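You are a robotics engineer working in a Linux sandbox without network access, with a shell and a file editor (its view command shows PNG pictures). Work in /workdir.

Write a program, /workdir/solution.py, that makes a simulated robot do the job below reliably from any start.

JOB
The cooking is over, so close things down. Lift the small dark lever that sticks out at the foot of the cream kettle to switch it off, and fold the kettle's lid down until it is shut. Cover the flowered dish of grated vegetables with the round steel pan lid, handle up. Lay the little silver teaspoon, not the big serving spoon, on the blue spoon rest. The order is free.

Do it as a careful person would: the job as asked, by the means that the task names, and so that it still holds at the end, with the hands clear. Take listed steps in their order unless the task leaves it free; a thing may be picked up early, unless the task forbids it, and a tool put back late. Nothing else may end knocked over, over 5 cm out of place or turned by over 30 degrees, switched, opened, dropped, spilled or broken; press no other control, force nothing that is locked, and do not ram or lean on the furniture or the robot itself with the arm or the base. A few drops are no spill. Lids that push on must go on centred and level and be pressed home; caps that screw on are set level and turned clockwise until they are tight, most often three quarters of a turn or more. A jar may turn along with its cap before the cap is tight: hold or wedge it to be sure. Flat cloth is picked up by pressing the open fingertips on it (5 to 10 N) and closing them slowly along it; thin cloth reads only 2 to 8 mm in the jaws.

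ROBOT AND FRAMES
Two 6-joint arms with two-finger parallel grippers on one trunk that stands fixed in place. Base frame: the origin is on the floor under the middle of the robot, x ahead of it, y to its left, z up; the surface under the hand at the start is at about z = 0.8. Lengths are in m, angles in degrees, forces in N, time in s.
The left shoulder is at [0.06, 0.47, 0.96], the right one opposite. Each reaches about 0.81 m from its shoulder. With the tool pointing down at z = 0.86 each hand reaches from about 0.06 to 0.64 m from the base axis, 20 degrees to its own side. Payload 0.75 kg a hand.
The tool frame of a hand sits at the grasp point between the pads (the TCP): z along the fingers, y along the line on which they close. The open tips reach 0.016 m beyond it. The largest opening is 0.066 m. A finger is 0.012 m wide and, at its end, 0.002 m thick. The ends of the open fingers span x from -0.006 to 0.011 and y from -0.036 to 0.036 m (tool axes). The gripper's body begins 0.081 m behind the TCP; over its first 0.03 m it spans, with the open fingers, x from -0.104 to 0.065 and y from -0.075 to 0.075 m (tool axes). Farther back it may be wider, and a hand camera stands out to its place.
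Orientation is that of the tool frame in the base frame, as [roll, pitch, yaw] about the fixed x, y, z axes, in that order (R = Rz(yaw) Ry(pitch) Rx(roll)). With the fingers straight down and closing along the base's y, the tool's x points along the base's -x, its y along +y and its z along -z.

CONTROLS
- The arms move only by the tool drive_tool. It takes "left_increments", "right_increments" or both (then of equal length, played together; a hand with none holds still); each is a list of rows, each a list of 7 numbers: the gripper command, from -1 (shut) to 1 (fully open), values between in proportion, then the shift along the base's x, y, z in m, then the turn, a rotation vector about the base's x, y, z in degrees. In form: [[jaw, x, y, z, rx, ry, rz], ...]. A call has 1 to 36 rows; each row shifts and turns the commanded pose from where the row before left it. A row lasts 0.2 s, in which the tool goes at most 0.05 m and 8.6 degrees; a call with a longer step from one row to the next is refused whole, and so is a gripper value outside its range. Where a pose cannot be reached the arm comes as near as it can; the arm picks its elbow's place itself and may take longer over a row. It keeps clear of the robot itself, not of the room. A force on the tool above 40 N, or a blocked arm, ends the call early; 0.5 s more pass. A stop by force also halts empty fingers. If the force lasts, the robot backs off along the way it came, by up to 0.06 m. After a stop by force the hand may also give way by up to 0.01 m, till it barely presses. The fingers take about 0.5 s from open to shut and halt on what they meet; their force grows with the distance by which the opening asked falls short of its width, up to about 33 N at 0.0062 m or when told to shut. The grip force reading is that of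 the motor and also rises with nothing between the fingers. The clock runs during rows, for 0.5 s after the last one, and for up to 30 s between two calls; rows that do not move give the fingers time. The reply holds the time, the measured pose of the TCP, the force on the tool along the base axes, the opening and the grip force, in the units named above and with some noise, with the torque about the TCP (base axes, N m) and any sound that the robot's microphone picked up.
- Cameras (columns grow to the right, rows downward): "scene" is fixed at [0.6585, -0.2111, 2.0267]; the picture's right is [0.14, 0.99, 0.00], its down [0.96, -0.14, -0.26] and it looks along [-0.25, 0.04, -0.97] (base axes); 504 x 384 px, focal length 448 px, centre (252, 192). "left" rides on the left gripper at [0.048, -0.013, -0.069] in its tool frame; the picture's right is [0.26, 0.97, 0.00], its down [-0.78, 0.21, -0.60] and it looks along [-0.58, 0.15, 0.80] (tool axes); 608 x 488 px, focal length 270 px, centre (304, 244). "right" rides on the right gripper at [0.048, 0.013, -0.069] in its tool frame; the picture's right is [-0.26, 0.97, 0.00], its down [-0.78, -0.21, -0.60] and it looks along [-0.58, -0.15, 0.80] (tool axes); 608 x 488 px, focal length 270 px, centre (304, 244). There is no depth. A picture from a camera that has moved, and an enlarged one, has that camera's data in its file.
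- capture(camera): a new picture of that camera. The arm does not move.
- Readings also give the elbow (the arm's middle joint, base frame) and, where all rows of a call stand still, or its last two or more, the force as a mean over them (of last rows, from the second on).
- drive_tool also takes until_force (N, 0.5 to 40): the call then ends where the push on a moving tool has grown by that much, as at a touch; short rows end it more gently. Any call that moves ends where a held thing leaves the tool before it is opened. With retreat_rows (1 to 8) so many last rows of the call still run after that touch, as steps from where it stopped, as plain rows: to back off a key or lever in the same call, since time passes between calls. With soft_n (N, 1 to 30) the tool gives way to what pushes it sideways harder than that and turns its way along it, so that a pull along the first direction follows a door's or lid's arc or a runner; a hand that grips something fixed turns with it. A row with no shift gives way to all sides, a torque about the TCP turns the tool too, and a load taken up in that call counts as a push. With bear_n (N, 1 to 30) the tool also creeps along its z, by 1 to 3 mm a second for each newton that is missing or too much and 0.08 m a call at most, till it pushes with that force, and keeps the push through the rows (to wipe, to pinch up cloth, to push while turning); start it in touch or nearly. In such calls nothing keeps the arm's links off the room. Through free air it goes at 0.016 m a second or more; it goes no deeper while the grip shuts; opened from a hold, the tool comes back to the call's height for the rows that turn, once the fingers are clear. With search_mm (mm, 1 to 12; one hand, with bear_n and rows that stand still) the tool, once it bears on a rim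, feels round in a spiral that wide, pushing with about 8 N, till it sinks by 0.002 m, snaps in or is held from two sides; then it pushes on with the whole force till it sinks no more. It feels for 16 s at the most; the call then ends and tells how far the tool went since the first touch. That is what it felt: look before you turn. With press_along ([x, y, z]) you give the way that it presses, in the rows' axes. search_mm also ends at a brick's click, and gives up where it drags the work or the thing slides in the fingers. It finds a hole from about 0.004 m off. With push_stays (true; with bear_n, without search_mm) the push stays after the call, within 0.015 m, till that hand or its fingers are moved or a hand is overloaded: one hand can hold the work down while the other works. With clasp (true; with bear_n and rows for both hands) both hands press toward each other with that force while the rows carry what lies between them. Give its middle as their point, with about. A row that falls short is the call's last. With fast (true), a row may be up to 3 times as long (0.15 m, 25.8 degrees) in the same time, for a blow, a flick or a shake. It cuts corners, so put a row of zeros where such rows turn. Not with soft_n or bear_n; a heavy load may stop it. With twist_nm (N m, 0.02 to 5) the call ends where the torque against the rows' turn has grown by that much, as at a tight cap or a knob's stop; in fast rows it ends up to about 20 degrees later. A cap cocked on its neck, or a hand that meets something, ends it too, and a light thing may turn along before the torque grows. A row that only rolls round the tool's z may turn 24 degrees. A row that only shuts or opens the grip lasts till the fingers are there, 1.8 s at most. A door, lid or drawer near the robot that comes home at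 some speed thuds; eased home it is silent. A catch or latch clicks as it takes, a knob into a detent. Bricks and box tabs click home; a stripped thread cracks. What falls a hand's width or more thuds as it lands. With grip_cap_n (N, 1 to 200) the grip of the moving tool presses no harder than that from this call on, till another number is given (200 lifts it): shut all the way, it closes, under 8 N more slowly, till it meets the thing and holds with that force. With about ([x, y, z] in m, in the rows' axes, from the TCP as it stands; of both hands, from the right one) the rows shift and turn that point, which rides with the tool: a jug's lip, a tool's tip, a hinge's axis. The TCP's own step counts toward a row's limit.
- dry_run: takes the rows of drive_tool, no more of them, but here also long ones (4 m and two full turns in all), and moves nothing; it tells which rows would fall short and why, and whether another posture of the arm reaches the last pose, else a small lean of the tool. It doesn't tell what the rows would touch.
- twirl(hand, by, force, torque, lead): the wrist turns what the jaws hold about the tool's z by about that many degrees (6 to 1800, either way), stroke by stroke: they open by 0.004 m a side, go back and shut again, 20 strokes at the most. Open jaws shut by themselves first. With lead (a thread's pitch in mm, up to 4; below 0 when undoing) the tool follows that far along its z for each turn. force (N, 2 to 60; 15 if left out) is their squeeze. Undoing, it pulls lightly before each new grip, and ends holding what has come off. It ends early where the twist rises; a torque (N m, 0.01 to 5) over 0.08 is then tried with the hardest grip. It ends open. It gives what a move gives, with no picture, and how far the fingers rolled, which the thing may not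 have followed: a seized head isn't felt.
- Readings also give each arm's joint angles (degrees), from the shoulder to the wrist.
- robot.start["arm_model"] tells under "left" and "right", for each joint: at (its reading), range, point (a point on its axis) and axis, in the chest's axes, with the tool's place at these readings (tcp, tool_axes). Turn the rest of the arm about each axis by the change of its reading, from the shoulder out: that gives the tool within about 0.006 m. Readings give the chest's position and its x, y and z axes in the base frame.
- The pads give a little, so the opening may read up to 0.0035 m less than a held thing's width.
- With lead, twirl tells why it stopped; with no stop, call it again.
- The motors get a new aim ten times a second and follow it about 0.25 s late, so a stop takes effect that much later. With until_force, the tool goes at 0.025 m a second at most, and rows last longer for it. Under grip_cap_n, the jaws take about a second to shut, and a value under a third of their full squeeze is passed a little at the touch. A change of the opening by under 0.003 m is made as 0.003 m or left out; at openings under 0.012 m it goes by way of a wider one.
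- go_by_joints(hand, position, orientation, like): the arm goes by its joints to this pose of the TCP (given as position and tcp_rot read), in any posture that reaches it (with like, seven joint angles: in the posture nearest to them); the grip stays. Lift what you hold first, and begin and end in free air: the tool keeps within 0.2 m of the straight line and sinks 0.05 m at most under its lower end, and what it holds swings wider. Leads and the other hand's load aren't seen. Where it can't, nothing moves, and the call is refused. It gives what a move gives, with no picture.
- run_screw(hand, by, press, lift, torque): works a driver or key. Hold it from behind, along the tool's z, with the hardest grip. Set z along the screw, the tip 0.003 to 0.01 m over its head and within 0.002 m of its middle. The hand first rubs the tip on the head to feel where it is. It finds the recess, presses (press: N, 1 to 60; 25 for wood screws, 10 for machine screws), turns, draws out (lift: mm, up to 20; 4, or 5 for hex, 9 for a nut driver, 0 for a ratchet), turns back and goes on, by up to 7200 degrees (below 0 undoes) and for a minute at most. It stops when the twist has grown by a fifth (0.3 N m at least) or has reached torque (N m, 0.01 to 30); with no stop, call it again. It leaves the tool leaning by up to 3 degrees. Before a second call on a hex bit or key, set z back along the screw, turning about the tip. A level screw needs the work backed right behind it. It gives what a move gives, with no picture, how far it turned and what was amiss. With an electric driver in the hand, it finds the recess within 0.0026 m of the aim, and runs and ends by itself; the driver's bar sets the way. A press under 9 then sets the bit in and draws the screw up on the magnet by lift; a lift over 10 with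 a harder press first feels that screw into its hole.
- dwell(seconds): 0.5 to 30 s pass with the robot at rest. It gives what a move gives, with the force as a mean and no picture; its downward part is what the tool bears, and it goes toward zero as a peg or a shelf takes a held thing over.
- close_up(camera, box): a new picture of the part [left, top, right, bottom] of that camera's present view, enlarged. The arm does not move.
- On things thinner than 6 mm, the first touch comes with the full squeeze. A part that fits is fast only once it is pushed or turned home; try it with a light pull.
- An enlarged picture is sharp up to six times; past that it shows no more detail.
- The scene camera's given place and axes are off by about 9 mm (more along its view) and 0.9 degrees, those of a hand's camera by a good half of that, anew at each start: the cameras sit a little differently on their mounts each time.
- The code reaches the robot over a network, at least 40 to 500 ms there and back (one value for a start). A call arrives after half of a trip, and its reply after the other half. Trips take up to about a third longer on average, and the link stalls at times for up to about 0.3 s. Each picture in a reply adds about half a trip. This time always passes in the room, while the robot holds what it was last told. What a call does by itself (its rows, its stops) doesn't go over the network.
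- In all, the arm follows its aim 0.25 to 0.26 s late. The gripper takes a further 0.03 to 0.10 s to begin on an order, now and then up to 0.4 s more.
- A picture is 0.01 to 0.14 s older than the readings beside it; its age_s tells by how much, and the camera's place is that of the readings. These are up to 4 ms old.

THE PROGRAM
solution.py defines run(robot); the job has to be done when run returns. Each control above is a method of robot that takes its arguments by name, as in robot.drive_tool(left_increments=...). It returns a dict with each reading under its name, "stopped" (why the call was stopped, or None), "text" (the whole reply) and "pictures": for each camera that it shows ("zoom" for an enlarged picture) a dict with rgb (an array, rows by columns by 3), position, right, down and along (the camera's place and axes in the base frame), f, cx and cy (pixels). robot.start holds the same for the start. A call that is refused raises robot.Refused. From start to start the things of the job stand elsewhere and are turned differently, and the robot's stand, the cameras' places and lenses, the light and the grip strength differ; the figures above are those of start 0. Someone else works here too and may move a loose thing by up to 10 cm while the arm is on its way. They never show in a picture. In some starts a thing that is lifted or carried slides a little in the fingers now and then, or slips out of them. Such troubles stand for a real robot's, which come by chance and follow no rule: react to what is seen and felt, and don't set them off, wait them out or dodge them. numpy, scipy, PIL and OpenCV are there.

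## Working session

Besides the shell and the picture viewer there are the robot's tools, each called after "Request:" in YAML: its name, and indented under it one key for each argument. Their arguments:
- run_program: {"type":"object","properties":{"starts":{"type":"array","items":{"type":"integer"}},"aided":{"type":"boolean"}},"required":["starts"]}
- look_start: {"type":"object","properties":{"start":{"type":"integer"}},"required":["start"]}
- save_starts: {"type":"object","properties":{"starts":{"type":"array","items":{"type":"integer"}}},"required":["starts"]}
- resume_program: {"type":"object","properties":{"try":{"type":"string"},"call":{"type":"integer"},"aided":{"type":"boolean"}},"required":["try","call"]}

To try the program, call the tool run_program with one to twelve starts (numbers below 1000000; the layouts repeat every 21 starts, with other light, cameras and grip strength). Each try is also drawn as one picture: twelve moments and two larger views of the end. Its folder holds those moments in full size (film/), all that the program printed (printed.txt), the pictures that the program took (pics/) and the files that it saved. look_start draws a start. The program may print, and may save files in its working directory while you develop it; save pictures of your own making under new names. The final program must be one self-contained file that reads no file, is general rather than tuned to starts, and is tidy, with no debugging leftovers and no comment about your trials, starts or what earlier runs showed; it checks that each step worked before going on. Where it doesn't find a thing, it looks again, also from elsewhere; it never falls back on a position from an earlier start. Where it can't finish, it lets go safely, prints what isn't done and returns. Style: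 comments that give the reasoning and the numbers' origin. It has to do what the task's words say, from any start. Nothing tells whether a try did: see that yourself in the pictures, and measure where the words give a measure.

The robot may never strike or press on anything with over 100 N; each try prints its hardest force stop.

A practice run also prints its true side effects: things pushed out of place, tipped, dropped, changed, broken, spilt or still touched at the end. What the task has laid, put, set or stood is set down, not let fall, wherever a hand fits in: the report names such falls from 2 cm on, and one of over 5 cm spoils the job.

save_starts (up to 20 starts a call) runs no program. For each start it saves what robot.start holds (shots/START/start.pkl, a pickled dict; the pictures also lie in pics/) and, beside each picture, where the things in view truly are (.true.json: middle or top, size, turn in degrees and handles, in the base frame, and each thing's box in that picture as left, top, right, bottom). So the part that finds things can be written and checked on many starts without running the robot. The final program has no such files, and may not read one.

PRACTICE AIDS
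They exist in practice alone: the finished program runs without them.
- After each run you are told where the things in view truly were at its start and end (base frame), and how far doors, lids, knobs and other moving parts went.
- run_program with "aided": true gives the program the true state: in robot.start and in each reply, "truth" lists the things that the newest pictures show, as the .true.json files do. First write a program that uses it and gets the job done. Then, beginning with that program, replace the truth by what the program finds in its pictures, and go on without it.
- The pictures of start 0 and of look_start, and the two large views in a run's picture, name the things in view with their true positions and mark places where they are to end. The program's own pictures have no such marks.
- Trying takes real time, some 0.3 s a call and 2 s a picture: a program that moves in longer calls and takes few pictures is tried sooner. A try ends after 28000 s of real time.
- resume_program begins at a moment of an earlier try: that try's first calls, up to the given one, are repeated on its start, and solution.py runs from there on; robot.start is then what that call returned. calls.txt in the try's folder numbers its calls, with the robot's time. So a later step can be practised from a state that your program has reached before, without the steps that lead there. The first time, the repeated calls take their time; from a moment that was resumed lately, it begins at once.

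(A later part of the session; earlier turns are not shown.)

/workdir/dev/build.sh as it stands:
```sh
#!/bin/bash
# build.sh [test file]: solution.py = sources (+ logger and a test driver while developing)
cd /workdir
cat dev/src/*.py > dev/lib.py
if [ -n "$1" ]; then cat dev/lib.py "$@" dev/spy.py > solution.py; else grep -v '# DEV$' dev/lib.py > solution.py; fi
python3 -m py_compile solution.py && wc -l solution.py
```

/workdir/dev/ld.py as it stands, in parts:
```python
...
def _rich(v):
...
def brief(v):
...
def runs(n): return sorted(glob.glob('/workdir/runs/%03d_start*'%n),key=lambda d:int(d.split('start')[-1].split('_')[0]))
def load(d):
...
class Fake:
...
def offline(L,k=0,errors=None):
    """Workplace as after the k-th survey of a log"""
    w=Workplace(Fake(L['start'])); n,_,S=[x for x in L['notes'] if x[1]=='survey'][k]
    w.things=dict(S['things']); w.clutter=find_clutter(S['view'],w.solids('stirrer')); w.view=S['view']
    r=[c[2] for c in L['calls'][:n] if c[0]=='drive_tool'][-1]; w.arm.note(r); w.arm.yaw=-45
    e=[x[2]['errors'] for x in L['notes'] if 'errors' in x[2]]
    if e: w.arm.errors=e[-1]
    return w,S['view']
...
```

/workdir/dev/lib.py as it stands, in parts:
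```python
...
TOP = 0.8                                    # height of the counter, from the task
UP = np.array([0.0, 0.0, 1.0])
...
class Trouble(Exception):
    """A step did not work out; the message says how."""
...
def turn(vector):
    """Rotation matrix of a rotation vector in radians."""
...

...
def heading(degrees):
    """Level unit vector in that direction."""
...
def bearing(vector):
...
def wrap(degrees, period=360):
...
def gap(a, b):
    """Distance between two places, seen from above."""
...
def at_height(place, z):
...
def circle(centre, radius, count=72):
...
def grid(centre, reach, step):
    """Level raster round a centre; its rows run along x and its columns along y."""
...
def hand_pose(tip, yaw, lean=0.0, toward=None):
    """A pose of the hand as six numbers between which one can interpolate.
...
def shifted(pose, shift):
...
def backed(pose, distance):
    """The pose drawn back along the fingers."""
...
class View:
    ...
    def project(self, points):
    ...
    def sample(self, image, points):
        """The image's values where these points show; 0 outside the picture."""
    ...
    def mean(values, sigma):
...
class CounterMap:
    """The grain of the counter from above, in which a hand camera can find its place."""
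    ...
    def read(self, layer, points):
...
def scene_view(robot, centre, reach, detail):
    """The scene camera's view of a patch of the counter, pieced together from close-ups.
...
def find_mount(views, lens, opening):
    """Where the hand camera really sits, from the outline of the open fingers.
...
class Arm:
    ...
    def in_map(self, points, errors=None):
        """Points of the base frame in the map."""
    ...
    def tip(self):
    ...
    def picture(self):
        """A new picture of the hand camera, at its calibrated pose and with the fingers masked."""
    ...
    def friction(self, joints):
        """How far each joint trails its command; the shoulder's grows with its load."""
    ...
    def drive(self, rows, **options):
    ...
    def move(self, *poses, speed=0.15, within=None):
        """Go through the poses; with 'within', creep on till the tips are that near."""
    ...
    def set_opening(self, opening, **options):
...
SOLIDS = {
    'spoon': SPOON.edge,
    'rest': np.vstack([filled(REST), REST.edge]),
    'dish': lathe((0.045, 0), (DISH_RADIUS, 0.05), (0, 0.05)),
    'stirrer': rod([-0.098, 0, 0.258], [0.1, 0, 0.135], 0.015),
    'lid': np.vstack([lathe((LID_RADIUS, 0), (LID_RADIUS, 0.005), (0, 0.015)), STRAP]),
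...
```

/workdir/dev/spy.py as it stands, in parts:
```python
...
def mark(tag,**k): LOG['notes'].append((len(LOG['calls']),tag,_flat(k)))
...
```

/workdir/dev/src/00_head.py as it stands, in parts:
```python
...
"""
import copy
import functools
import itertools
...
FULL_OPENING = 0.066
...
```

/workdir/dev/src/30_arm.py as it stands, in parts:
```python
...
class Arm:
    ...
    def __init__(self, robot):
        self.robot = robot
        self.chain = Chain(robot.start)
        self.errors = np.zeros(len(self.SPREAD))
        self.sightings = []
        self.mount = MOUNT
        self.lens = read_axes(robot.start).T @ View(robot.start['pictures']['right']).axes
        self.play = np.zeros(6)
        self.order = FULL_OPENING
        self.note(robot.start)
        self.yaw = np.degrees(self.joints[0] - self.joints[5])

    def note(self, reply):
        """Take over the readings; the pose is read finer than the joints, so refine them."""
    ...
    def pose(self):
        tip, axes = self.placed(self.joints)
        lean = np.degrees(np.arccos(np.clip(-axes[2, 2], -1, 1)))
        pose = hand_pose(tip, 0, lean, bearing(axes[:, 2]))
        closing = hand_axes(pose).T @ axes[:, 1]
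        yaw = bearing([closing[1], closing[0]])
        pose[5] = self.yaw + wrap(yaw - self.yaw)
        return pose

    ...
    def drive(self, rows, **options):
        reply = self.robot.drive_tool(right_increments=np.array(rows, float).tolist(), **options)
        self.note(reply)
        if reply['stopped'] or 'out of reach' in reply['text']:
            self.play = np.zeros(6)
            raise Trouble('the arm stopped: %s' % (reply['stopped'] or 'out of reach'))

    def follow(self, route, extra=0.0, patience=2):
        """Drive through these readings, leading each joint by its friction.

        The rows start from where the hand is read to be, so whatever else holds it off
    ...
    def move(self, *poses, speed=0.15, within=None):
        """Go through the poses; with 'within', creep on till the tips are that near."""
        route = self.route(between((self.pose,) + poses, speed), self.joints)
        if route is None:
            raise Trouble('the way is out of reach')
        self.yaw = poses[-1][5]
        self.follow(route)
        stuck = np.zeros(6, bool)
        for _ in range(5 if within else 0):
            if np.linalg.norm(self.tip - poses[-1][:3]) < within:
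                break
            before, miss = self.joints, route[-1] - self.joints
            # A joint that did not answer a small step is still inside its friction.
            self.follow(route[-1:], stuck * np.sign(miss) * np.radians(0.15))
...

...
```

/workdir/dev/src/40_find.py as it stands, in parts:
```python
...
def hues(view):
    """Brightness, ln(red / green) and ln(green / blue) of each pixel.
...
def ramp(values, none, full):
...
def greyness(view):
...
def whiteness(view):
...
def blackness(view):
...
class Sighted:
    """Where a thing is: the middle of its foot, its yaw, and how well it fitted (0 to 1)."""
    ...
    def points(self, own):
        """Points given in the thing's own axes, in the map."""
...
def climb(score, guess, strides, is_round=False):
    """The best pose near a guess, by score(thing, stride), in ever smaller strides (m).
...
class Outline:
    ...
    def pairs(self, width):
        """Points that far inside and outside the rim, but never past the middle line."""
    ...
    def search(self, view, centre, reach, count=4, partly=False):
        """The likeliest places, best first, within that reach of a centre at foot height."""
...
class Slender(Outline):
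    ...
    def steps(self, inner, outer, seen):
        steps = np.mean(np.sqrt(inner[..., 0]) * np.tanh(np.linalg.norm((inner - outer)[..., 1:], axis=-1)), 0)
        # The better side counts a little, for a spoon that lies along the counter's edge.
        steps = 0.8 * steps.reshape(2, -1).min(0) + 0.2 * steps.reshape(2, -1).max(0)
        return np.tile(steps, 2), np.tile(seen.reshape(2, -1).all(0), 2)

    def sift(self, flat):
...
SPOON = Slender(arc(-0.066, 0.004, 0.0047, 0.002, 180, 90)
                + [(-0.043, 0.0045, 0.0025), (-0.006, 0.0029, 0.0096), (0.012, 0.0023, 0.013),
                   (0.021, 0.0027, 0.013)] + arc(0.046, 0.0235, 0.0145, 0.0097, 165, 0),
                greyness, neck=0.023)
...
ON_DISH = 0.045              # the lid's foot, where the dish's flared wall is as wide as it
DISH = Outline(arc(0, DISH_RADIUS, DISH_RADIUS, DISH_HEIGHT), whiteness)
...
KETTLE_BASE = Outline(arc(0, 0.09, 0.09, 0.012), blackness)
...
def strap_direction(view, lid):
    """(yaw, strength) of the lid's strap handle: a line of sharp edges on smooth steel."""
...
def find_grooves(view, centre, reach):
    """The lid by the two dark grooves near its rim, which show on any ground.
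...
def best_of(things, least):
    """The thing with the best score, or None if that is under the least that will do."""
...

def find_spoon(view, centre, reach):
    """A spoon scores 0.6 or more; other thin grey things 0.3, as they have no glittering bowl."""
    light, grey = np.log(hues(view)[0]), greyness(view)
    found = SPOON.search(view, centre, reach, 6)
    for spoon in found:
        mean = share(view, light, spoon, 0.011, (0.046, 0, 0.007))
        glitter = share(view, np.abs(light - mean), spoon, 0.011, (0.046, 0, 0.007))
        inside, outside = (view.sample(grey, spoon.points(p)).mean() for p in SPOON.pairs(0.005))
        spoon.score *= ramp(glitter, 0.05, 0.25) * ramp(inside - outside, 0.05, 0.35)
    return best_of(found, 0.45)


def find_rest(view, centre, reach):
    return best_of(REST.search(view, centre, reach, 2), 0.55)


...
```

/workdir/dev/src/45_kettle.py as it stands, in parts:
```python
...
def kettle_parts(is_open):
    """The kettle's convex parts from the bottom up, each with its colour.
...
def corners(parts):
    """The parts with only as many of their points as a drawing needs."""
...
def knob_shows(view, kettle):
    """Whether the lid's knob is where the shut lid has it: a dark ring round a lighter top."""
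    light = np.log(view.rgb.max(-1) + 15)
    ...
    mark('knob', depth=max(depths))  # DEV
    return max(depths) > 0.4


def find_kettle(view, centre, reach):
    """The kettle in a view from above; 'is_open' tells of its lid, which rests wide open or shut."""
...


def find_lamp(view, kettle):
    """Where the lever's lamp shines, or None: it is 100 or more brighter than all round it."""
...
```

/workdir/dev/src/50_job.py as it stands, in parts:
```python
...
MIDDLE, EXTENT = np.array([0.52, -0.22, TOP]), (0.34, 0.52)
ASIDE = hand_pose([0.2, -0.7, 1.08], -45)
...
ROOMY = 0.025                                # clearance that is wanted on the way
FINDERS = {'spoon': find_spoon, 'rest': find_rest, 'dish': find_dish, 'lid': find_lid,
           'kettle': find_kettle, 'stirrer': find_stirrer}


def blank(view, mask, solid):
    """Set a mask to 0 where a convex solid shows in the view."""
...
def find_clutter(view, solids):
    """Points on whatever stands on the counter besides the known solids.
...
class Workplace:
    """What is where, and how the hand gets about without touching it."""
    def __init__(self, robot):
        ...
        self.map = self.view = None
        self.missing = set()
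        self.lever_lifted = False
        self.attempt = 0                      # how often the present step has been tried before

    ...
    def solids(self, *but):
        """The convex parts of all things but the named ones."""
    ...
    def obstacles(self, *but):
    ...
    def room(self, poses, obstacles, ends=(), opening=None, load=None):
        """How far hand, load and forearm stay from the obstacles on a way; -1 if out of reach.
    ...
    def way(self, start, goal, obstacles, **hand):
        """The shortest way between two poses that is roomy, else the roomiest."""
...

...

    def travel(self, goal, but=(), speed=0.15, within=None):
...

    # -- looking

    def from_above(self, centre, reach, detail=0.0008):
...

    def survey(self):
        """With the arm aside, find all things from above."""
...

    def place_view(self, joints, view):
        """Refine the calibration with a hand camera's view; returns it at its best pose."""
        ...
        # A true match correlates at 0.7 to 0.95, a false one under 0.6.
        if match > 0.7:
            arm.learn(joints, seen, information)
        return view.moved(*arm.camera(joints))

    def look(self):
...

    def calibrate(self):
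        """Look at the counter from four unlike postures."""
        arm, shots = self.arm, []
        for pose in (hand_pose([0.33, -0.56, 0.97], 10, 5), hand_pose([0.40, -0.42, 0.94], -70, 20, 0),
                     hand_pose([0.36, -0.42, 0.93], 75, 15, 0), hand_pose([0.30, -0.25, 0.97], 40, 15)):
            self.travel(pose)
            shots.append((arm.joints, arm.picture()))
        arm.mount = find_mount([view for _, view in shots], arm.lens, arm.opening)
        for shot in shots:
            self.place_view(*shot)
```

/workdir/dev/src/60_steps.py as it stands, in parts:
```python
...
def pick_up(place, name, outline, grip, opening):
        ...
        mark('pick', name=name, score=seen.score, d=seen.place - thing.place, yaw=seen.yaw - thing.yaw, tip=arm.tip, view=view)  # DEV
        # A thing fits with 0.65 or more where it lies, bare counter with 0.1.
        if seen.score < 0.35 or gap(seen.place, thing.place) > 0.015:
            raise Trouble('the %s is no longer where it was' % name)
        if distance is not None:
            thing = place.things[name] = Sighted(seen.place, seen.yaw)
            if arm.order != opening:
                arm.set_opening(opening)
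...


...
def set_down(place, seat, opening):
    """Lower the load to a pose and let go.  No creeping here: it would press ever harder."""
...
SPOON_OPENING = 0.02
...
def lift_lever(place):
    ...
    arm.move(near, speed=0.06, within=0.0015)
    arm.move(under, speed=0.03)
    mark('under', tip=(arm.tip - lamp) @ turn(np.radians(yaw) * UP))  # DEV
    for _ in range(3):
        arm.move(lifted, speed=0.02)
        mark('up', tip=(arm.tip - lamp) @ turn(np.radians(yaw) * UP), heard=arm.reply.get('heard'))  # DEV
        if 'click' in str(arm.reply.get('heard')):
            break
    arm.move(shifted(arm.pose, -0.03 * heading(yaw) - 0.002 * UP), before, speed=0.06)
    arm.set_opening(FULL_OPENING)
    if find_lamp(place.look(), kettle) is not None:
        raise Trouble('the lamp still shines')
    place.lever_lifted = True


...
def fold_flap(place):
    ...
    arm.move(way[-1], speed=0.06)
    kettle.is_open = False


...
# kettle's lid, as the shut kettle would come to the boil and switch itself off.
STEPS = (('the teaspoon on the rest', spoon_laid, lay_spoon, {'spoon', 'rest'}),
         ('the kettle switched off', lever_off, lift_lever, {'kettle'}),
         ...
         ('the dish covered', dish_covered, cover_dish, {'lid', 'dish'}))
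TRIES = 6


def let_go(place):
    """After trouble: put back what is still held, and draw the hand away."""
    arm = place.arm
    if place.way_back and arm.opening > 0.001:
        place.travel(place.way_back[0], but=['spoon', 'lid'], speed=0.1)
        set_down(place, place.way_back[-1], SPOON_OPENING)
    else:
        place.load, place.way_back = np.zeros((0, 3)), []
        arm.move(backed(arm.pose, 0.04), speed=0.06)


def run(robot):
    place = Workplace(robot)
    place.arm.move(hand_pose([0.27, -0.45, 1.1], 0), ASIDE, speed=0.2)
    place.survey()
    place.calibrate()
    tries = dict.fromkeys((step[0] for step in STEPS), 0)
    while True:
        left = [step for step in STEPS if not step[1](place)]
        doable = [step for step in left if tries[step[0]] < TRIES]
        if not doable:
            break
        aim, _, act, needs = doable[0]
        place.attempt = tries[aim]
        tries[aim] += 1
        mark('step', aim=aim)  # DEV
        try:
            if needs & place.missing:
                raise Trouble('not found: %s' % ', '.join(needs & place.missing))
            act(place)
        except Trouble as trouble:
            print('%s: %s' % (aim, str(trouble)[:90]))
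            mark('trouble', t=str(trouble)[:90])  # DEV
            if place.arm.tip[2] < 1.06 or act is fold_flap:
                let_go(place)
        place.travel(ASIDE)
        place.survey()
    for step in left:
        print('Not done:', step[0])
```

```bash
cd /workdir; python3 - <<'E'
import sys; sys.path.insert(0,'dev')
from ld import *
ims=[]
for d in ('runs/013_start9','runs/013_start10'):
    L=load(d); print(d)
    for n,t,k in L['notes']:
        if t=='plan' and 'slide' in k: print(' ',n,brief(k))
        if t=='survey' and n>90: print(' ',n,brief(k['things']['lid']))
        if t=='over': print(' ',n,'over',brief(k))
    for i,c in enumerate(L['calls']):
        if c[2].get('stopped'):
            for e in L['calls'][i-3:i+2]:
                if e[0]=='drive_tool': print('   ',len(e[1]['right_increments']),e[2]['time'],e[2]['right_position'],e[2]['right_width'],e[2].get('heard'),e[2]['stopped'])
E
```

```text
runs/013_start9
  93 (0.660 -0.078 0.800 y40 s0.62)
  93 grip=[0.009,0.002,0.024,51.21,9.03,-0.] swing=20 slide=[-0.012,-0.069,0.003]
  119 (0.643 -0.149 0.800 y44 s0.77)
  119 grip=[0.007,-0.,0.022,38.,-0.,-0.] swing=-20 slide=[0.017,-0.03,0.003]
  142 over slip=[0.002,0.,0.] seen=(0.462 -0.096 0.872 y0 s0.75) opening=0.0051
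  157 (0.463 -0.097 0.845 y24 s0.57)
    2 167.8 [0.6602, -0.0816, 0.8367] 0.0051 None None
    12 170.8 [0.6456, -0.1557, 0.8368] 0.0051 None None
    7 172.7 [0.6494, -0.1549, 0.889] 0.0 None stopped in row 4 (right hand): the held thing left the tool; the commanded pose is now the measured one
    5 174.4 [0.6282, -0.1794, 0.9106] 0.0 None None
runs/013_start10
  92 (0.667 -0.185 0.800 y40 s0.60)
  108 (0.667 -0.185 0.800 y40 s0.60)
  108 grip=[0.007,0.001,0.022,37.423,6.599,-0.] swing=0 slide=[-0.016,-0.089,0.003]
  137 (0.650 -0.274 0.800 y42 s0.76)
  137 grip=[0.005,0.,0.021,30.,0.,0.] swing=0 slide=[0.045,-0.078,0.003]
  161 over slip=[-0.001,0.004,0.] seen=(0.467 -0.195 0.871 y0 s0.57) opening=0.0051
  179 (0.468 -0.196 0.845 y43 s0.78)
    2 209.9 [0.6699, -0.194, 0.8439] 0.0051 None None
    14 213.4 [0.6551, -0.2851, 0.8451] 0.0051 None None
    7 215.5 [0.6592, -0.2846, 0.8956] 0.0 None stopped in row 4 (right hand): the held thing left the tool; the commanded pose is now the measured one
    5 217.3 [0.6437, -0.3034, 0.9221] 0.0 None None
```

```bash
cd /workdir; cat > tmp/ed.py <<'E'
def sub(f,a,b,n=1):
    f='/workdir/dev/src/'+f; s=open(f).read(); assert s.count(a)>=1,(f,a); open(f,'w').write(s.replace(a,b) if n==0 else s.replace(a,b,n))
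def span(f,a,b,new):
    f='/workdir/dev/src/'+f; s=open(f).read(); i=s.index(a); j=s.index(b,i) if b else len(s); open(f,'w').write(s[:i]+new+s[j:])
E
python3 - <<'E'
import sys; sys.path.insert(0,'tmp')
from ed import *
# yaw from the joints
sub('30_arm.py','''        self.note(robot.start)
        self.yaw = np.degrees(self.joints[0] - self.joints[5])
''','''        self.note(robot.start)
''')
sub('30_arm.py','''        yaw = bearing([closing[1], closing[0]])
        pose[5] = self.yaw + wrap(yaw - self.yaw)
''','''        # The joints tell roughly how far round the hand is, beyond half a turn too.
        waist, _, _, forearm, wrist, roll = self.joints
        rough = np.degrees(waist - roll - forearm * np.cos(wrist))
        pose[5] = rough + wrap(bearing([closing[1], closing[0]]) - rough)
''')
sub('30_arm.py','''        self.yaw = poses[-1][5]
''','')
sub('30_arm.py','''        reply = self.robot.drive_tool(right_increments=np.array(rows, float).tolist(), **options)
        self.note(reply)
        if reply['stopped'] or 'out of reach' in reply['text']:
            self.play = np.zeros(6)
            raise Trouble('the arm stopped: %s' % (reply['stopped'] or 'out of reach'))
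''','''        try:
            reply = self.robot.drive_tool(right_increments=np.array(rows, float).tolist(), **options)
        except self.robot.Refused as refusal:
            raise Trouble('the move was refused: %s' % refusal)
        self.note(reply)
        if reply['stopped'] or 'out of reach' in reply['text']:
            self.play = np.zeros(6)
            raise Trouble((reply['stopped'] or 'the arm fell short').split(';')[0])
''')
# kettle
span('45_kettle.py','def find_kettle','def find_lamp','''def find_kettle(view, centre, reach, maybe_shut):
    """The kettle in a view from above; 'is_open' tells of its lid, which rests wide open or shut."""
    layers = 2 * np.dstack([blackness(view), whiteness(view), greyness(view)]) - 1
    layers *= view.free[..., None] * np.float32([1, 1, 0.5])
    guesses = [Sighted(base.place, yaw) for base in KETTLE_BASE.search(view, centre, reach, 5)
               for yaw in range(0, 360, 12)]
    for is_open in (False, True) if maybe_shut else (True,):
        match = functools.partial(kettle_match, view, layers, parts=corners(kettle_parts(is_open)))
        kettle = climb(lambda thing, _: match(thing), max(guesses, key=match), (0.008, 0.003))
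        kettle.score, kettle.is_open = match(kettle), is_open
        if is_open or knob_shows(view, kettle):
            return best_of([kettle], 0.35)             # a kettle scores 0.5 to 0.85


''')
sub('45_kettle.py','''    return max(depths) > 0.4''','''    return max(depths) > 0.42                          # shut gives 0.55 to 1, open about 0''')
# spoon
span('40_find.py','def find_spoon','def find_rest','''def find_spoon(view, centre, reach):
    """The teaspoon scores 0.55 or more.  Bars and cords fit its outline half as well, and
    have no bowl that is all steel and glitters."""
    bright, grey = hues(view)[0], greyness(view)
    bowl = np.vstack([circle(np.array([0.046, 0, 0.007]), radius, 30) for radius in (0.003, 0.006, 0.009, 0.011)])
    found = SPOON.search(view, centre, reach, 8)
    for spoon in found:
        darkest, middling, lightest = np.percentile(view.sample(bright, spoon.points(bowl)), [10, 50, 95]) + 1
        inside, outside = (view.sample(grey, spoon.points(p)).mean() for p in SPOON.pairs(0.005))
        spoon.feat = (spoon.score, darkest, middling, lightest, view.sample(grey, spoon.points(bowl)).mean(), inside - outside)  # DEV
        spoon.score *= ramp(lightest / darkest, 1.3, 2) * ramp(inside - outside, 0.05, 0.35)
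    return best_of(found, 0.45)


''')
# workplace
sub('50_job.py','''FINDERS = {'spoon': find_spoon, 'rest': find_rest, 'dish': find_dish, 'lid': find_lid,
           'kettle': find_kettle, 'stirrer': find_stirrer}
''','''# Where the hand camera looks for what the scene camera has missed.  The first are higher
# than the open kettle, which may be the missing thing.
LOOKOUTS = [hand_pose([x, y, z], yaw) for x, y, z, yaw in (
    (0.25, -0.42, 1.16, 0), (0.28, -0.08, 1.16, 30), (0.5, -0.25, 1.16, 10), (0.48, -0.3, 1.0, 30),
    (0.22, -0.06, 0.98, 30), (0.22, -0.24, 0.98, 10), (0.24, -0.45, 0.98, 0))]
''')
sub('50_job.py','''        self.lever_lifted = False
''','''        self.lever_lifted = self.flap_pushed = False
''')
span('50_job.py','    def survey','    def place_view','''    def find(self, names, view, centre, reach):
        """Look for these things in a view, and strike those that it shows off the missing ones."""
        finders = {'kettle': functools.partial(find_kettle, maybe_shut=self.flap_pushed),
                   'dish': find_dish, 'lid': find_lid, 'rest': find_rest, 'stirrer': find_stirrer,
                   'spoon': lambda view, *where: find_spoon(self.open_ground(view), *where)}
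        for name, finder in finders.items():
            found = name in names and finder(view, centre, reach)
            if found:
                self.things[name] = found
                self.missing.discard(name)

    def open_ground(self, view):
        """The view without what kettle and dish hide, and what is beyond the arm's 0.81 m."""
        view = copy.copy(view)
        within = np.zeros_like(view.free)
        ground = grid(MIDDLE, np.add(EXTENT, 0.08), 0.02).reshape(-1, 3)
        ground = ground[(np.linalg.norm(ground - self.arm.chain.shoulder, axis=1) < 0.81)
                        & ((ground - view.place) @ view.axes[:, 2] > 0.05)]
        cv2.fillConvexPoly(within, cv2.convexHull(np.int32(view.project(ground))), 1)
        view.free = view.free * within
        for solid in self.solids('spoon', 'rest', 'lid', 'stirrer', *self.missing):
            blank(view, view.free, solid)
        return view

    def survey(self):
        """With the arm aside, find all things from above."""
        view = self.view = scene_view(self.robot, MIDDLE, EXTENT, 0.0011)
        self.missing = {'kettle', 'dish', 'lid', 'rest', 'spoon'}
        self.find(self.missing | {'stirrer'}, view, MIDDLE, EXTENT)
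        if 'dish' in self.missing and 'dish' in self.things:
            dish = DISH.search(view, self.things['dish'].place, 0.11, 2)[0]
            lid = find_grooves(view, dish.place + ON_DISH * UP, 0.03)
            if lid:
                lid.yaw = strap_direction(view, lid)[0]
                self.things.update(dish=dish, lid=lid)
                self.missing -= {'dish', 'lid'}
        self.clutter = find_clutter(view, self.solids('stirrer'))
        if self.map is None:
            self.map = CounterMap([view], MIDDLE, np.add(EXTENT, 0.06))
        mark('survey', view=view, things=copy.deepcopy(self.things), missing=set(self.missing), errors=self.arm.errors)  # DEV

    def seek(self):
        """Look for the missing things with the hand camera, from one place after another."""
        for pose in LOOKOUTS:
            if not self.missing or 'kettle' in self.missing and pose[2] < 1.15:
                break
            try:
                self.travel(pose)
            except Trouble:
                continue
            view = self.look()
            self.find(self.missing.copy(), view, at_height(pose, TOP) + 0.08 * heading(pose[5]), 0.25)
            mark('seek', view=view, things=copy.deepcopy(self.things), missing=set(self.missing))  # DEV
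            self.clutter = find_clutter(self.view, self.solids('stirrer'))

''')
sub('60_steps.py','''    kettle.is_open = False
''','''    place.flap_pushed = True
''')
sub('60_steps.py','''        # A thing fits with 0.65 or more where it lies, bare counter with 0.1.
        if seen.score < 0.35 or gap(seen.place, thing.place) > 0.015:
            raise Trouble('the %s is no longer where it was' % name)
        if distance is not None:
            thing = place.things[name] = Sighted(seen.place, seen.yaw)
''','''        # A thing fits with about 0.8 where it lies, 0.4 in a flat view, bare counter with 0.1.
        if seen.score < 0.25 or gap(seen.place, thing.place) > 0.015:
            raise Trouble('the %s is no longer where it was' % name)
        if distance is not None:
            if seen.score > 0.65:
                thing = place.things[name] = Sighted(seen.place, seen.yaw)
''')
E
dev/build.sh dev/t_0.py;  cat > tmp/sp3.py <<'E'
import sys; sys.path.insert(0,'dev')
from ld import *; from ld import _rich
from multiprocessing import Pool
cv2.setNumThreads(1)
O=pickle.load(open('tmp/surveys.pkl','rb')); L=load(runs(13)[0]); Q=[]; prev=None
for o in O:
    p=o['k']['things']['spoon']['place']
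    if prev is None or gap(p,prev)>0.005: Q.append(o)
    prev=p
def job(o):
    k=_rich(o['k']); w=Workplace(Fake(L['start'])); w.things=k['things']; got=[]
    lib.best_of=lambda th,l:(got.extend(th),None)[1]
    find_spoon(w.open_ground(k['view']),MIDDLE,EXTENT); got.sort(key=lambda g:-g.score)
    tr=k['things']['spoon']
    T=[g for g in got if gap(g.place,tr.place)<0.01 and abs(wrap(g.yaw-tr.yaw))<20]
    return (o['d'],o['n'],T[0] if T else None,[g for g in got if gap(g.place,tr.place)>0.01 or abs(wrap(g.yaw-tr.yaw))>20],tr)
with Pool(2) as p: R=p.map(job,Q)
print('lost',[r[:2] for r in R if r[2] is None])
for r in sorted([r for r in R if r[2]],key=lambda r:r[2].score)[:10]: print('T',r[0],r[1],brief(r[2]),np.round(r[2].feat,2))
F=sorted([(g,r) for r in R for g in r[3]],key=lambda x:-x[0].score)
for g,r in F[:22]: print('F',r[0],r[1],brief(g),np.round(g.feat,2),'%.3f'%gap(g.place,r[4].place))
A=np.array([r[2].feat for r in R if r[2]]); print(A.min(0),A.max(0),(A[:,3]/A[:,1]).min(),(A[:,3]/A[:,2]).min())
E
python3 tmp/sp3.py
```

```text
1683 solution.py
lost []
T /013_start0 29 (0.353 -0.200 0.800 y242 s0.42) [  0.42  77.86  93.13 207.22   0.91   0.58]
T /012_start0 29 (0.356 -0.179 0.800 y250 s0.49) [  0.49  76.58 106.04 237.65   0.96   0.65]
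T /013_start2 8 (0.280 -0.052 0.800 y111 s0.58) [  0.58  88.23 126.6  232.94   0.98   0.73]
T 013_start14 8 (0.306 -0.131 0.800 y273 s0.63) [  0.63  86.82 118.96 226.33   0.96   0.6 ]
T /012_start7 8 (0.314 -0.087 0.800 y69 s0.64) [  0.64  85.22 122.65 227.25   1.     0.64]
T 012_start11 8 (0.337 -0.181 0.800 y153 s0.65) [  0.65  72.93 106.12 222.58   0.98   0.66]
T /013_start6 8 (0.298 -0.131 0.800 y62 s0.65) [  0.65  76.88 101.07 213.14   0.99   0.74]
T 013_start10 11 (0.290 -0.238 0.800 y142 s0.65) [  0.65  69.5  108.16 222.75   0.95   0.76]
T 013_start14 44 (0.316 -0.375 0.800 y245 s0.65) [  0.65  82.98 119.61 213.46   0.95   0.81]
T 012_start11 29 (0.380 -0.225 0.800 y152 s0.66) [  0.66  78.48 105.25 207.82   0.95   0.75]
F 013_start10 68 (0.336 -0.397 0.800 y10 s0.60) [  0.6   88.27 140.86 178.52   0.5    0.47] 0.006
F 013_start10 68 (0.327 -0.399 0.800 y11 s0.58) [  0.58  87.93 137.17 177.17   0.53   0.46] 0.003
F 012_start19 46 (0.360 -0.401 0.800 y-3 s0.51) [  0.59  83.12 130.11 158.49   0.48   0.4 ] 0.009
F 013_start13 40 (0.295 -0.455 0.800 y59 s0.45) [  0.49 125.31 149.86 244.37   0.33   0.43] 0.005
F /013_start9 53 (0.350 -0.246 0.800 y3 s0.45) [  0.53  93.12 148.67 176.64   0.43   0.41] 0.008
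F /013_start6 57 (0.584 -0.447 0.800 y261 s0.43) [ 0.43 37.69 46.18 78.27  0.53  0.44] 0.232
F /013_start6 8 (0.584 -0.447 0.800 y262 s0.43) [ 0.43 37.44 45.72 78.05  0.54  0.44] 0.426
F /013_start1 39 (0.569 -0.389 0.800 y262 s0.41) [ 0.41 37.42 48.64 79.93  0.53  0.45] 0.205
F /013_start1 6 (0.568 -0.389 0.800 y262 s0.41) [ 0.41 37.18 47.79 79.98  0.53  0.45] 0.443
F 013_start12 42 (0.398 -0.471 0.800 y103 s0.41) [  0.46  94.22 169.83 181.5    0.32   0.4 ] 0.005
F /013_start6 29 (0.584 -0.445 0.800 y262 s0.41) [ 0.41 37.48 47.88 78.53  0.48  0.41] 0.377
F 013_start10 68 (0.241 -0.414 0.800 y13 s0.41) [  0.41  83.   105.21 247.48   0.98   0.42] 0.090
F /013_start9 11 (0.573 -0.388 0.800 y261 s0.41) [ 0.41 45.17 58.19 90.59  0.44  0.44] 0.506
F /012_start5 8 (0.217 -0.135 0.800 y97 s0.41) [  0.41  77.38 142.26 257.57   0.79   0.43] 0.000
F 013_start13 6 (0.561 -0.467 0.800 y261 s0.40) [ 0.4  38.74 50.08 83.48  0.43  0.41] 0.414
F /013_start5 8 (0.217 -0.135 0.800 y97 s0.40) [  0.4   78.86 140.21 255.68   0.79   0.43] 0.001
F /012_start5 43 (0.541 -0.439 0.800 y262 s0.40) [ 0.4  35.31 46.98 79.18  0.44  0.39] 0.253
F /013_start6 8 (0.708 -0.479 0.800 y87 s0.40) [ 0.42 41.69 67.58 81.89  0.69  0.54] 0.537
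F /013_start9 53 (0.573 -0.388 0.800 y261 s0.40) [ 0.41 45.61 58.04 90.71  0.44  0.44] 0.269
F 013_start13 40 (0.561 -0.467 0.800 y261 s0.40) [ 0.4  38.12 49.58 83.68  0.44  0.41] 0.262
F /013_start0 29 (0.572 -0.483 0.800 y262 s0.40) [ 0.4  39.55 52.06 79.6   0.36  0.38] 0.359
F /013_start0 57 (0.573 -0.484 0.800 y262 s0.40) [ 0.4  39.17 50.93 78.83  0.37  0.38] 0.244
[  0.4206  54.196   83.0472 175.6203   0.9055   0.5797] [  0.9005  90.4794 131.7755 254.6367   0.9959   0.9855] 2.3515819856316535 1.736776264912576
```

```bash
cd /workdir; python3 - <<'E'
import sys; sys.path.insert(0,'tmp')
from ed import *
span('40_find.py','def find_spoon','def find_rest','''def find_spoon(view, centre, reach):
    """The teaspoon scores 0.55 or more.

    Bars and cords fit its outline half as well, but they have no bowl that is all steel
    (greyness 0.9 or more) and has a highlight (175 or more, 1.7 times its middle tone).
    """
    bright, grey = hues(view)[0], greyness(view)
    bowl = np.vstack([circle(np.array([0.046, 0, 0.007]), r, 30) for r in (0.003, 0.006, 0.009, 0.011)])
    found = SPOON.search(view, centre, reach, 8)
    for spoon in found:
        tone, highlight = np.percentile(view.sample(bright, spoon.points(bowl)), [50, 95]) + 1
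        spoon.feat = (spoon.score, tone, tone, highlight, view.sample(grey, spoon.points(bowl)).mean())  # DEV
        spoon.score *= (ramp(view.sample(grey, spoon.points(bowl)).mean(), 0.45, 0.8)
                        * ramp(highlight, 80, 140) * ramp(highlight / tone, 1.15, 1.5))
    return best_of(found, 0.38)


''')
sub('40_find.py','''        # The better side counts a little, for a spoon that lies along the counter's edge.
        steps = 0.8 * steps.reshape(2, -1).min(0) + 0.2 * steps.reshape(2, -1).max(0)
        return np.tile(steps, 2), np.tile(seen.reshape(2, -1).all(0), 2)
''','''        steps, seen = steps.reshape(2, -1), seen.reshape(2, -1)
        steps = np.where(seen, steps, 0.7 * steps[::-1])
        # The better side counts a little, for a spoon that lies along the counter's edge.
        return np.tile(0.8 * steps.min(0) + 0.2 * steps.max(0), 2), np.tile(seen.any(0), 2)
''')
E
dev/build.sh dev/t_0.py; python3 tmp/sp3.py | head -22
```

```text
1687 solution.py
lost []
T /013_start0 29 (0.353 -0.200 0.800 y242 s0.50) [  0.5   93.79  93.79 203.     0.9 ]
T /013_start2 8 (0.280 -0.052 0.800 y111 s0.58) [  0.58 126.6  126.6  232.94   0.98]
T 013_start14 8 (0.306 -0.131 0.800 y273 s0.63) [  0.63 118.96 118.96 226.33   0.96]
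T /012_start0 29 (0.356 -0.179 0.800 y250 s0.64) [  0.64 108.84 108.84 239.23   0.96]
T /012_start7 8 (0.314 -0.087 0.800 y69 s0.64) [  0.64 122.65 122.65 227.25   1.  ]
T 012_start11 8 (0.337 -0.181 0.800 y153 s0.64) [  0.64 105.82 105.82 221.82   0.98]
T /013_start6 8 (0.298 -0.131 0.800 y62 s0.65) [  0.65 101.07 101.07 213.14   0.99]
T 013_start10 11 (0.290 -0.238 0.800 y142 s0.65) [  0.65 108.16 108.16 222.75   0.95]
T 013_start14 44 (0.316 -0.375 0.800 y245 s0.65) [  0.65 119.61 119.61 213.46   0.95]
T 012_start18 11 (0.284 -0.149 0.800 y53 s0.66) [  0.66 113.17 113.17 227.92   0.99]
F 013_start10 68 (0.241 -0.414 0.800 y13 s0.41) [  0.41 105.21 105.21 247.48   0.98] 0.090
F /012_start5 8 (0.217 -0.135 0.800 y97 s0.39) [  0.41 142.26 142.26 257.57   0.79] 0.000
F /013_start5 8 (0.217 -0.135 0.800 y97 s0.39) [  0.4  140.21 140.21 255.68   0.79] 0.001
F /013_start3 11 (0.316 -0.169 0.800 y79 s0.35) [  0.35 115.95 115.95 188.5    0.82] 0.000
F /013_start3 11 (0.318 -0.158 0.800 y84 s0.34) [  0.34 116.23 116.23 200.59   0.85] 0.010
F 013_start14 8 (0.305 -0.132 0.800 y91 s0.33) [  0.33 136.21 136.21 229.01   0.82] 0.001
F 012_start11 8 (0.246 -0.157 0.800 y357 s0.33) [  0.33 109.69 109.69 197.23   0.97] 0.094
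F /012_start7 8 (0.312 -0.088 0.800 y252 s0.31) [  0.33 145.81 145.81 235.73   0.78] 0.002
F 013_start12 6 (0.329 -0.172 0.800 y103 s0.30) [  0.36 125.68 125.68 230.69   0.74] 0.001
F 013_start12 6 (0.329 -0.171 0.800 y103 s0.30) [  0.36 125.67 125.67 231.78   0.74] 0.001
F 012_start18 11 (0.285 -0.147 0.800 y235 s0.28) [  0.32 123.36 123.36 237.45   0.75] 0.001
```

```bash
cd /workdir; python3 - <<'E'
import sys; sys.path.insert(0,'tmp')
from ed import *
sub('40_find.py','''        spoon.feat = (spoon.score, tone, tone, highlight, view.sample(grey, spoon.points(bowl)).mean())  # DEV
''','')
sub('40_find.py','The teaspoon scores 0.55 or more.','The teaspoon scores 0.5 or more.')
span('50_job.py','    def calibrate',None,'''    def calibrate(self):
        """Look at the counter from unlike postures, till three or more views match the map."""
        arm = self.arm
        for nudge in ([0, 0, 0], [0.02, -0.05, 0.03], [-0.03, 0.03, 0.05]):
            shots = []
            for pose in POSTURES:
                if self.visit(shifted(pose, nudge)):
                    shots.append((arm.joints, arm.picture()))
            if len(shots) > 1 and not arm.sightings:
                arm.mount = find_mount([view for _, view in shots], arm.lens, arm.opening)
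            for shot in shots:
                self.place_view(*shot)
            if len(arm.sightings) >= 3:
                return
        raise Trouble('the hand camera does not find its place over the counter')

''')
sub('50_job.py','''            try:
                self.travel(pose)
            except Trouble:
                continue
            view = self.look()
            self.find(self.missing.copy(), view, at_height(pose, TOP) + 0.08 * heading(pose[5]), 0.25)
            mark('seek', view=view, things=copy.deepcopy(self.things), missing=set(self.missing))  # DEV
            self.clutter = find_clutter(self.view, self.solids('stirrer'))
''','''            if self.visit(pose):
                view = self.look()
                self.find(self.missing.copy(), view, at_height(pose, TOP) + 0.08 * heading(pose[5]), 0.25)
                mark('seek', view=view, things=copy.deepcopy(self.things), missing=set(self.missing))  # DEV
                self.clutter = find_clutter(self.view, self.solids('stirrer'))
''')
sub('50_job.py','''        for pose in LOOKOUTS:
''','''        if self.missing:
            self.arm.set_opening(FULL_OPENING)
        for pose in LOOKOUTS:
''')
sub('50_job.py','''    # -- looking
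''','''    def visit(self, goal):
        """Whether the hand got to a pose that can be done without."""
        try:
            self.travel(goal)
        except Trouble:
            return False
        return True

    # -- looking
''')
sub('50_job.py','''# Where the hand camera looks for''','''# Over the emptier end of the counter; between them every joint turns by 15 degrees or more.
POSTURES = (hand_pose([0.33, -0.56, 0.97], 10, 5), hand_pose([0.40, -0.42, 0.94], -70, 20, 0),
            hand_pose([0.36, -0.42, 0.93], 75, 15, 0), hand_pose([0.30, -0.25, 0.97], 40, 15))
# Where the hand camera looks for''')
sub('50_job.py','''        if match > 0.7:
''','''        mark('match', match=float(match))  # DEV
        if match > 0.7:
''')
sub('60_steps.py','''    arm.move(under, speed=0.03)
    mark('under', tip=(arm.tip - lamp) @ turn(np.radians(yaw) * UP))  # DEV
    for _ in range(3):
        arm.move(lifted, speed=0.02)
        mark('up', tip=(arm.tip - lamp) @ turn(np.radians(yaw) * UP), heard=arm.reply.get('heard'))  # DEV
        if 'click' in str(arm.reply.get('heard')):
            break
    arm.move(shifted(arm.pose, -0.03 * heading(yaw) - 0.002 * UP), before, speed=0.06)
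''','''    try:
        arm.move(under, speed=0.03)
        mark('under', tip=(arm.tip - lamp) @ turn(np.radians(yaw) * UP))  # DEV
        for _ in range(3):
            arm.move(lifted, speed=0.02)
            mark('up', tip=(arm.tip - lamp) @ turn(np.radians(yaw) * UP), heard=arm.reply.get('heard'))  # DEV
            if 'click' in str(arm.reply.get('heard')):
                break
    finally:
        # The way out is level, whatever happened: going up would tip the kettle.
        arm.move(shifted(arm.pose, -0.03 * heading(yaw) - 0.002 * UP), before, speed=0.06)
''')
span('60_steps.py','def let_go',None,'''def let_go(place):
    """After trouble: put back what is still held, or else draw the hand off what it has lost."""
    arm = place.arm
    if place.way_back and arm.opening > 0.001:
        above, seat = place.way_back[0], place.way_back[-1]
        try:
            place.travel(above, but=['spoon', 'lid'], speed=0.1)
            set_down(place, seat, SPOON_OPENING)
        except Trouble:
            # No way back: down till it touches, here.  15 N is clear of the joints' friction.
            with contextlib.suppress(Trouble):
                arm.drive([[-1, 0, 0, min(seat[2] - arm.tip[2], 0) / 12, 0, 0, 0]] * 12, until_force=15)
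            arm.set_opening(SPOON_OPENING)
    place.load, place.way_back = np.zeros((0, 3)), []
    away = backed(arm.pose, 0.04)
    if place.room([away], place.obstacles('spoon', 'lid')) > 0.005:
        with contextlib.suppress(Trouble):
            arm.move(away, speed=0.06)


def stand_aside(place):
    """Clear the view; where there is no roomy way, first rise and draw in toward the shoulder."""
    arm = place.arm
    for _ in range(3):
        if place.visit(ASIDE):
            return
        inward = heading(bearing(arm.chain.shoulder - arm.tip))
        arm.move(shifted(arm.pose, 0.03 * UP + 0.02 * inward), speed=0.04)
    raise Trouble('the hand finds no way aside')


def work(place):
    """Do the first step that is not done, look at the outcome, and so on."""
    tries = collections.Counter()
    # The hand starts higher than all on the counter, and is clear of it before it sinks.
    place.arm.move(hand_pose([0.27, -0.45, 1.1], 0), ASIDE, speed=0.2)
    place.survey()
    place.calibrate()
    while True:
        place.seek()
        doable = [step for step in STEPS if not step.done(place) and tries[step] < TRIES]
        if not doable:
            return
        step = doable[0]
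        place.attempt = tries[step]
        tries[step] += 1
        mark('step', aim=step.aim)  # DEV
        if step.needs & place.missing:
            print('%s: not found: %s' % (step.aim, ', '.join(sorted(step.needs & place.missing))))
            tries[step] += 2                 # each search is long, and much like the one before
        else:
            try:
                step.act(place)
            except Trouble as trouble:
                print('%s: %s' % (step.aim, trouble))
                mark('trouble', t=str(trouble)[:90])  # DEV
                let_go(place)
        stand_aside(place)
        place.survey()


def run(robot):
    place = Workplace(robot)
    try:
        work(place)
    except Trouble as trouble:
        print('Giving up:', trouble)
    for step in STEPS:
        if step.needs & place.missing or not step.done(place):
            print('Not done:', step.aim)
''')
span('60_steps.py',"STEPS = (","TRIES = 6",'''Step = collections.namedtuple('Step', 'aim done act needs')
STEPS = (Step('the teaspoon on the rest', spoon_laid, lay_spoon, frozenset({'spoon', 'rest'})),
         Step('the kettle switched off', lever_off, lift_lever, frozenset({'kettle'})),
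         Step("the kettle's lid shut", flap_shut, fold_flap, frozenset({'kettle'})),
         Step('the dish covered', dish_covered, cover_dish, frozenset({'lid', 'dish'})))
''')
sub('00_head.py','import copy\n','import collections\nimport contextlib\nimport copy\n')
sub('50_job.py',"        self.missing = set()\n","        self.missing = set(NEEDED)\n")
sub('50_job.py',"self.missing = {'kettle', 'dish', 'lid', 'rest', 'spoon'}","self.missing = set(NEEDED)")
sub('50_job.py',"# Over the emptier","NEEDED = ('kettle', 'dish', 'lid', 'rest', 'spoon')\n# Over the emptier")
E
sed -i 's/; w.arm.yaw=-45/; w.missing=set()/' dev/ld.py
dev/build.sh dev/t_0.py
cat > tmp/feas.py <<'E'
import sys; sys.path.insert(0,'dev')
from ld import *
from multiprocessing import Pool
cv2.setNumThreads(1)
class Stop(Exception): pass
def job(a):
    d,name,N=a
    L=load(d); w,view=offline(L,0); rng=np.random.default_rng(hash(d[-3:])%1000); out=[]
    th=w.things[name]; edge=w.arm.in_map(np.array([0.215,0,0.8]))[0]
    others=cKDTree(np.vstack([w.clutter]+[s[s[:,2]<0.86] for s in w.solids(name,'stirrer')])[:,:2])
    def stop(*a,**k): raise Stop()
    M=[]
    lib.mark=lambda t,**k:M.append((t,k))
    def pick(place,nm,outline,grip,opening):
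        t=place.things[nm]; place.way(ASIDE,backed(t.pose(grip),0.05),place.obstacles(),opening=max(opening,0.03)); raise Stop()
    lib.pick_up=pick
    while len(out)<N:
        p=th.place+rng.uniform(0.04,0.1)*heading(rng.uniform(0,360)); s=Sighted(p,th.yaw+rng.uniform(-15,15))
        pts=s.points(SOLIDS[name])
        if others.query(pts[:,:2])[0].min()<0.005 or p[0]<edge+0.02 or gap(p,w.arm.chain.shoulder)>0.76: continue
        w.things[name]=s; M.clear(); t=time.time()
        try: (lay_spoon if name=='spoon' else cover_dish)(w)
        except Stop: r='ok'
        except Trouble as e: r=str(e)
        out.append((d,s,r,[round(k['room'],3) for t_,k in M if t_=='room'],[k for t_,k in M if t_=='plan'],time.time()-t))
    return out
if __name__=='__main__':
    name=sys.argv[1]; N=int(sys.argv[2])
    D=runs(13)+[d for d in runs(12) if not d.endswith(('t0','t5'))]
    with Pool(2) as p: R=sum(p.map(job,[(d,name,N) for d in D]),[])
    pickle.dump(R,open('tmp/feas_%s.pkl'%name,'wb'))
    print(len(R),'bad',sum(r[2]!='ok' for r in R),'time max',max(r[5] for r in R))
    for r in R:
        if r[2]!='ok' or min(r[3])<0.006: print(r[0][-8:],brief(r[1]),r[2],r[3],brief(r[4][0]) if r[4] else '')
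E
time python3 tmp/feas.py spoon 15
```

```text
1739 solution.py
240 bad 0 time max 1.9571025371551514
real	0m35.936s
user	1m8.047s
sys	0m1.878s
```

```bash
cd /workdir; time python3 tmp/feas.py spoon 60; time python3 tmp/feas.py lid 10
```

```text
960 bad 0 time max 2.648181915283203
160 bad 13 time max 5.71232008934021
3_start0 (0.648 -0.230 0.800 y32 s0.00) ok [0.02, 0.02, 0.004, 0.025] grip=[0.005,0.,0.021,30.,0.,0.] swing=0 slide=[0.045,-0.078,0.003]
3_start0 (0.712 -0.210 0.800 y54 s0.00) the hand finds no room [0.02, 0.02] 
3_start1 (0.720 -0.119 0.800 y27 s0.00) ok [0.004, 0.02, 0.014, 0.02] grip=[0.009,0.,0.024,51.996,0.644,0.] swing=-20 slide=[-0.006,-0.034,0.003]
3_start1 (0.695 -0.133 0.800 y40 s0.00) ok [0.019, 0.02, 0.004, 0.025] grip=[0.009,0.,0.024,52.,0.,0.] swing=-20 slide=[0.02,0.,0.003]
3_start2 (0.696 -0.126 0.800 y35 s0.00) the hand finds no room [0.014, 0.02] 
3_start3 (0.743 -0.255 0.800 y49 s0.00) ok [0.019, 0.02, 0.004, 0.025] grip=[0.008,-0.002,0.024,50.03,-14.177,0.] swing=-20 slide=[0.02,0.,0.003]
3_start3 (0.737 -0.230 0.800 y49 s0.00) ok [0.018, 0.02, 0.004, 0.025] grip=[0.008,-0.002,0.024,50.301,-13.185,0.] swing=-20 slide=[0.015,-0.013,0.003]
3_start3 (0.777 -0.227 0.800 y27 s0.00) the hand finds no room [] 
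3_start5 (0.687 -0.174 0.800 y41 s0.00) the hand finds no room [0.016, 0.02] 
3_start5 (0.683 -0.178 0.800 y46 s0.00) ok [0.018, 0.02, 0.004, 0.025] grip=[0.009,-0.002,0.024,51.164,-9.288,0.] swing=-20 slide=[0.017,-0.03,0.003]
3_start6 (0.720 -0.182 0.800 y39 s0.00) the hand finds no room [0.02, 0.02] 
3_start8 (0.680 -0.160 0.800 y57 s0.00) ok [0.02, 0.02, 0.003, 0.025] grip=[0.008,-0.002,0.024,50.212,-13.519,0.] swing=-20 slide=[0.015,-0.013,0.003]
_start10 (0.727 -0.231 0.800 y53 s0.00) the hand finds no room [0.02, 0.02] 
_start12 (0.751 -0.208 0.800 y45 s0.00) ok [0.011, 0.02, 0.005, 0.025] grip=[0.008,-0.004,0.024,47.499,-21.162,0.] swing=0 slide=[0.009,-0.049,0.003]
_start13 (0.726 -0.210 0.800 y45 s0.00) the hand finds no room [0.013, 0.02] 
_start13 (0.727 -0.201 0.800 y48 s0.00) the hand finds no room [0.01, 0.02] 
_start14 (0.702 -0.188 0.800 y52 s0.00) ok [0.02, 0.02, 0.005, 0.025] grip=[0.008,-0.002,0.024,50.382,-12.872,0.] swing=-20 slide=[0.019,-0.007,0.003]
_start11 (0.758 -0.222 0.800 y37 s0.00) ok [0.014, 0.02, 0.005, 0.024] grip=[0.009,-0.001,0.024,51.381,-8.002,-0.] swing=-20 slide=[0.006,-0.034,0.003]
_start18 (0.704 -0.256 0.800 y55 s0.00) the hand finds no room [0.02, 0.02] 
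_start18 (0.725 -0.236 0.800 y41 s0.00) the hand finds no room [0.015, 0.02] 
_start19 (0.717 -0.179 0.800 y28 s0.00) the hand finds no room [0.018, 0.02] 
_start19 (0.712 -0.161 0.800 y28 s0.00) the hand finds no room [0.017, 0.02] 
_start19 (0.743 -0.159 0.800 y47 s0.00) the hand finds no room [] 
real	2m1.830s
user	3m46.871s
sys	0m1.951s

real	3m49.225s
user	6m52.044s
sys	0m1.235s
```

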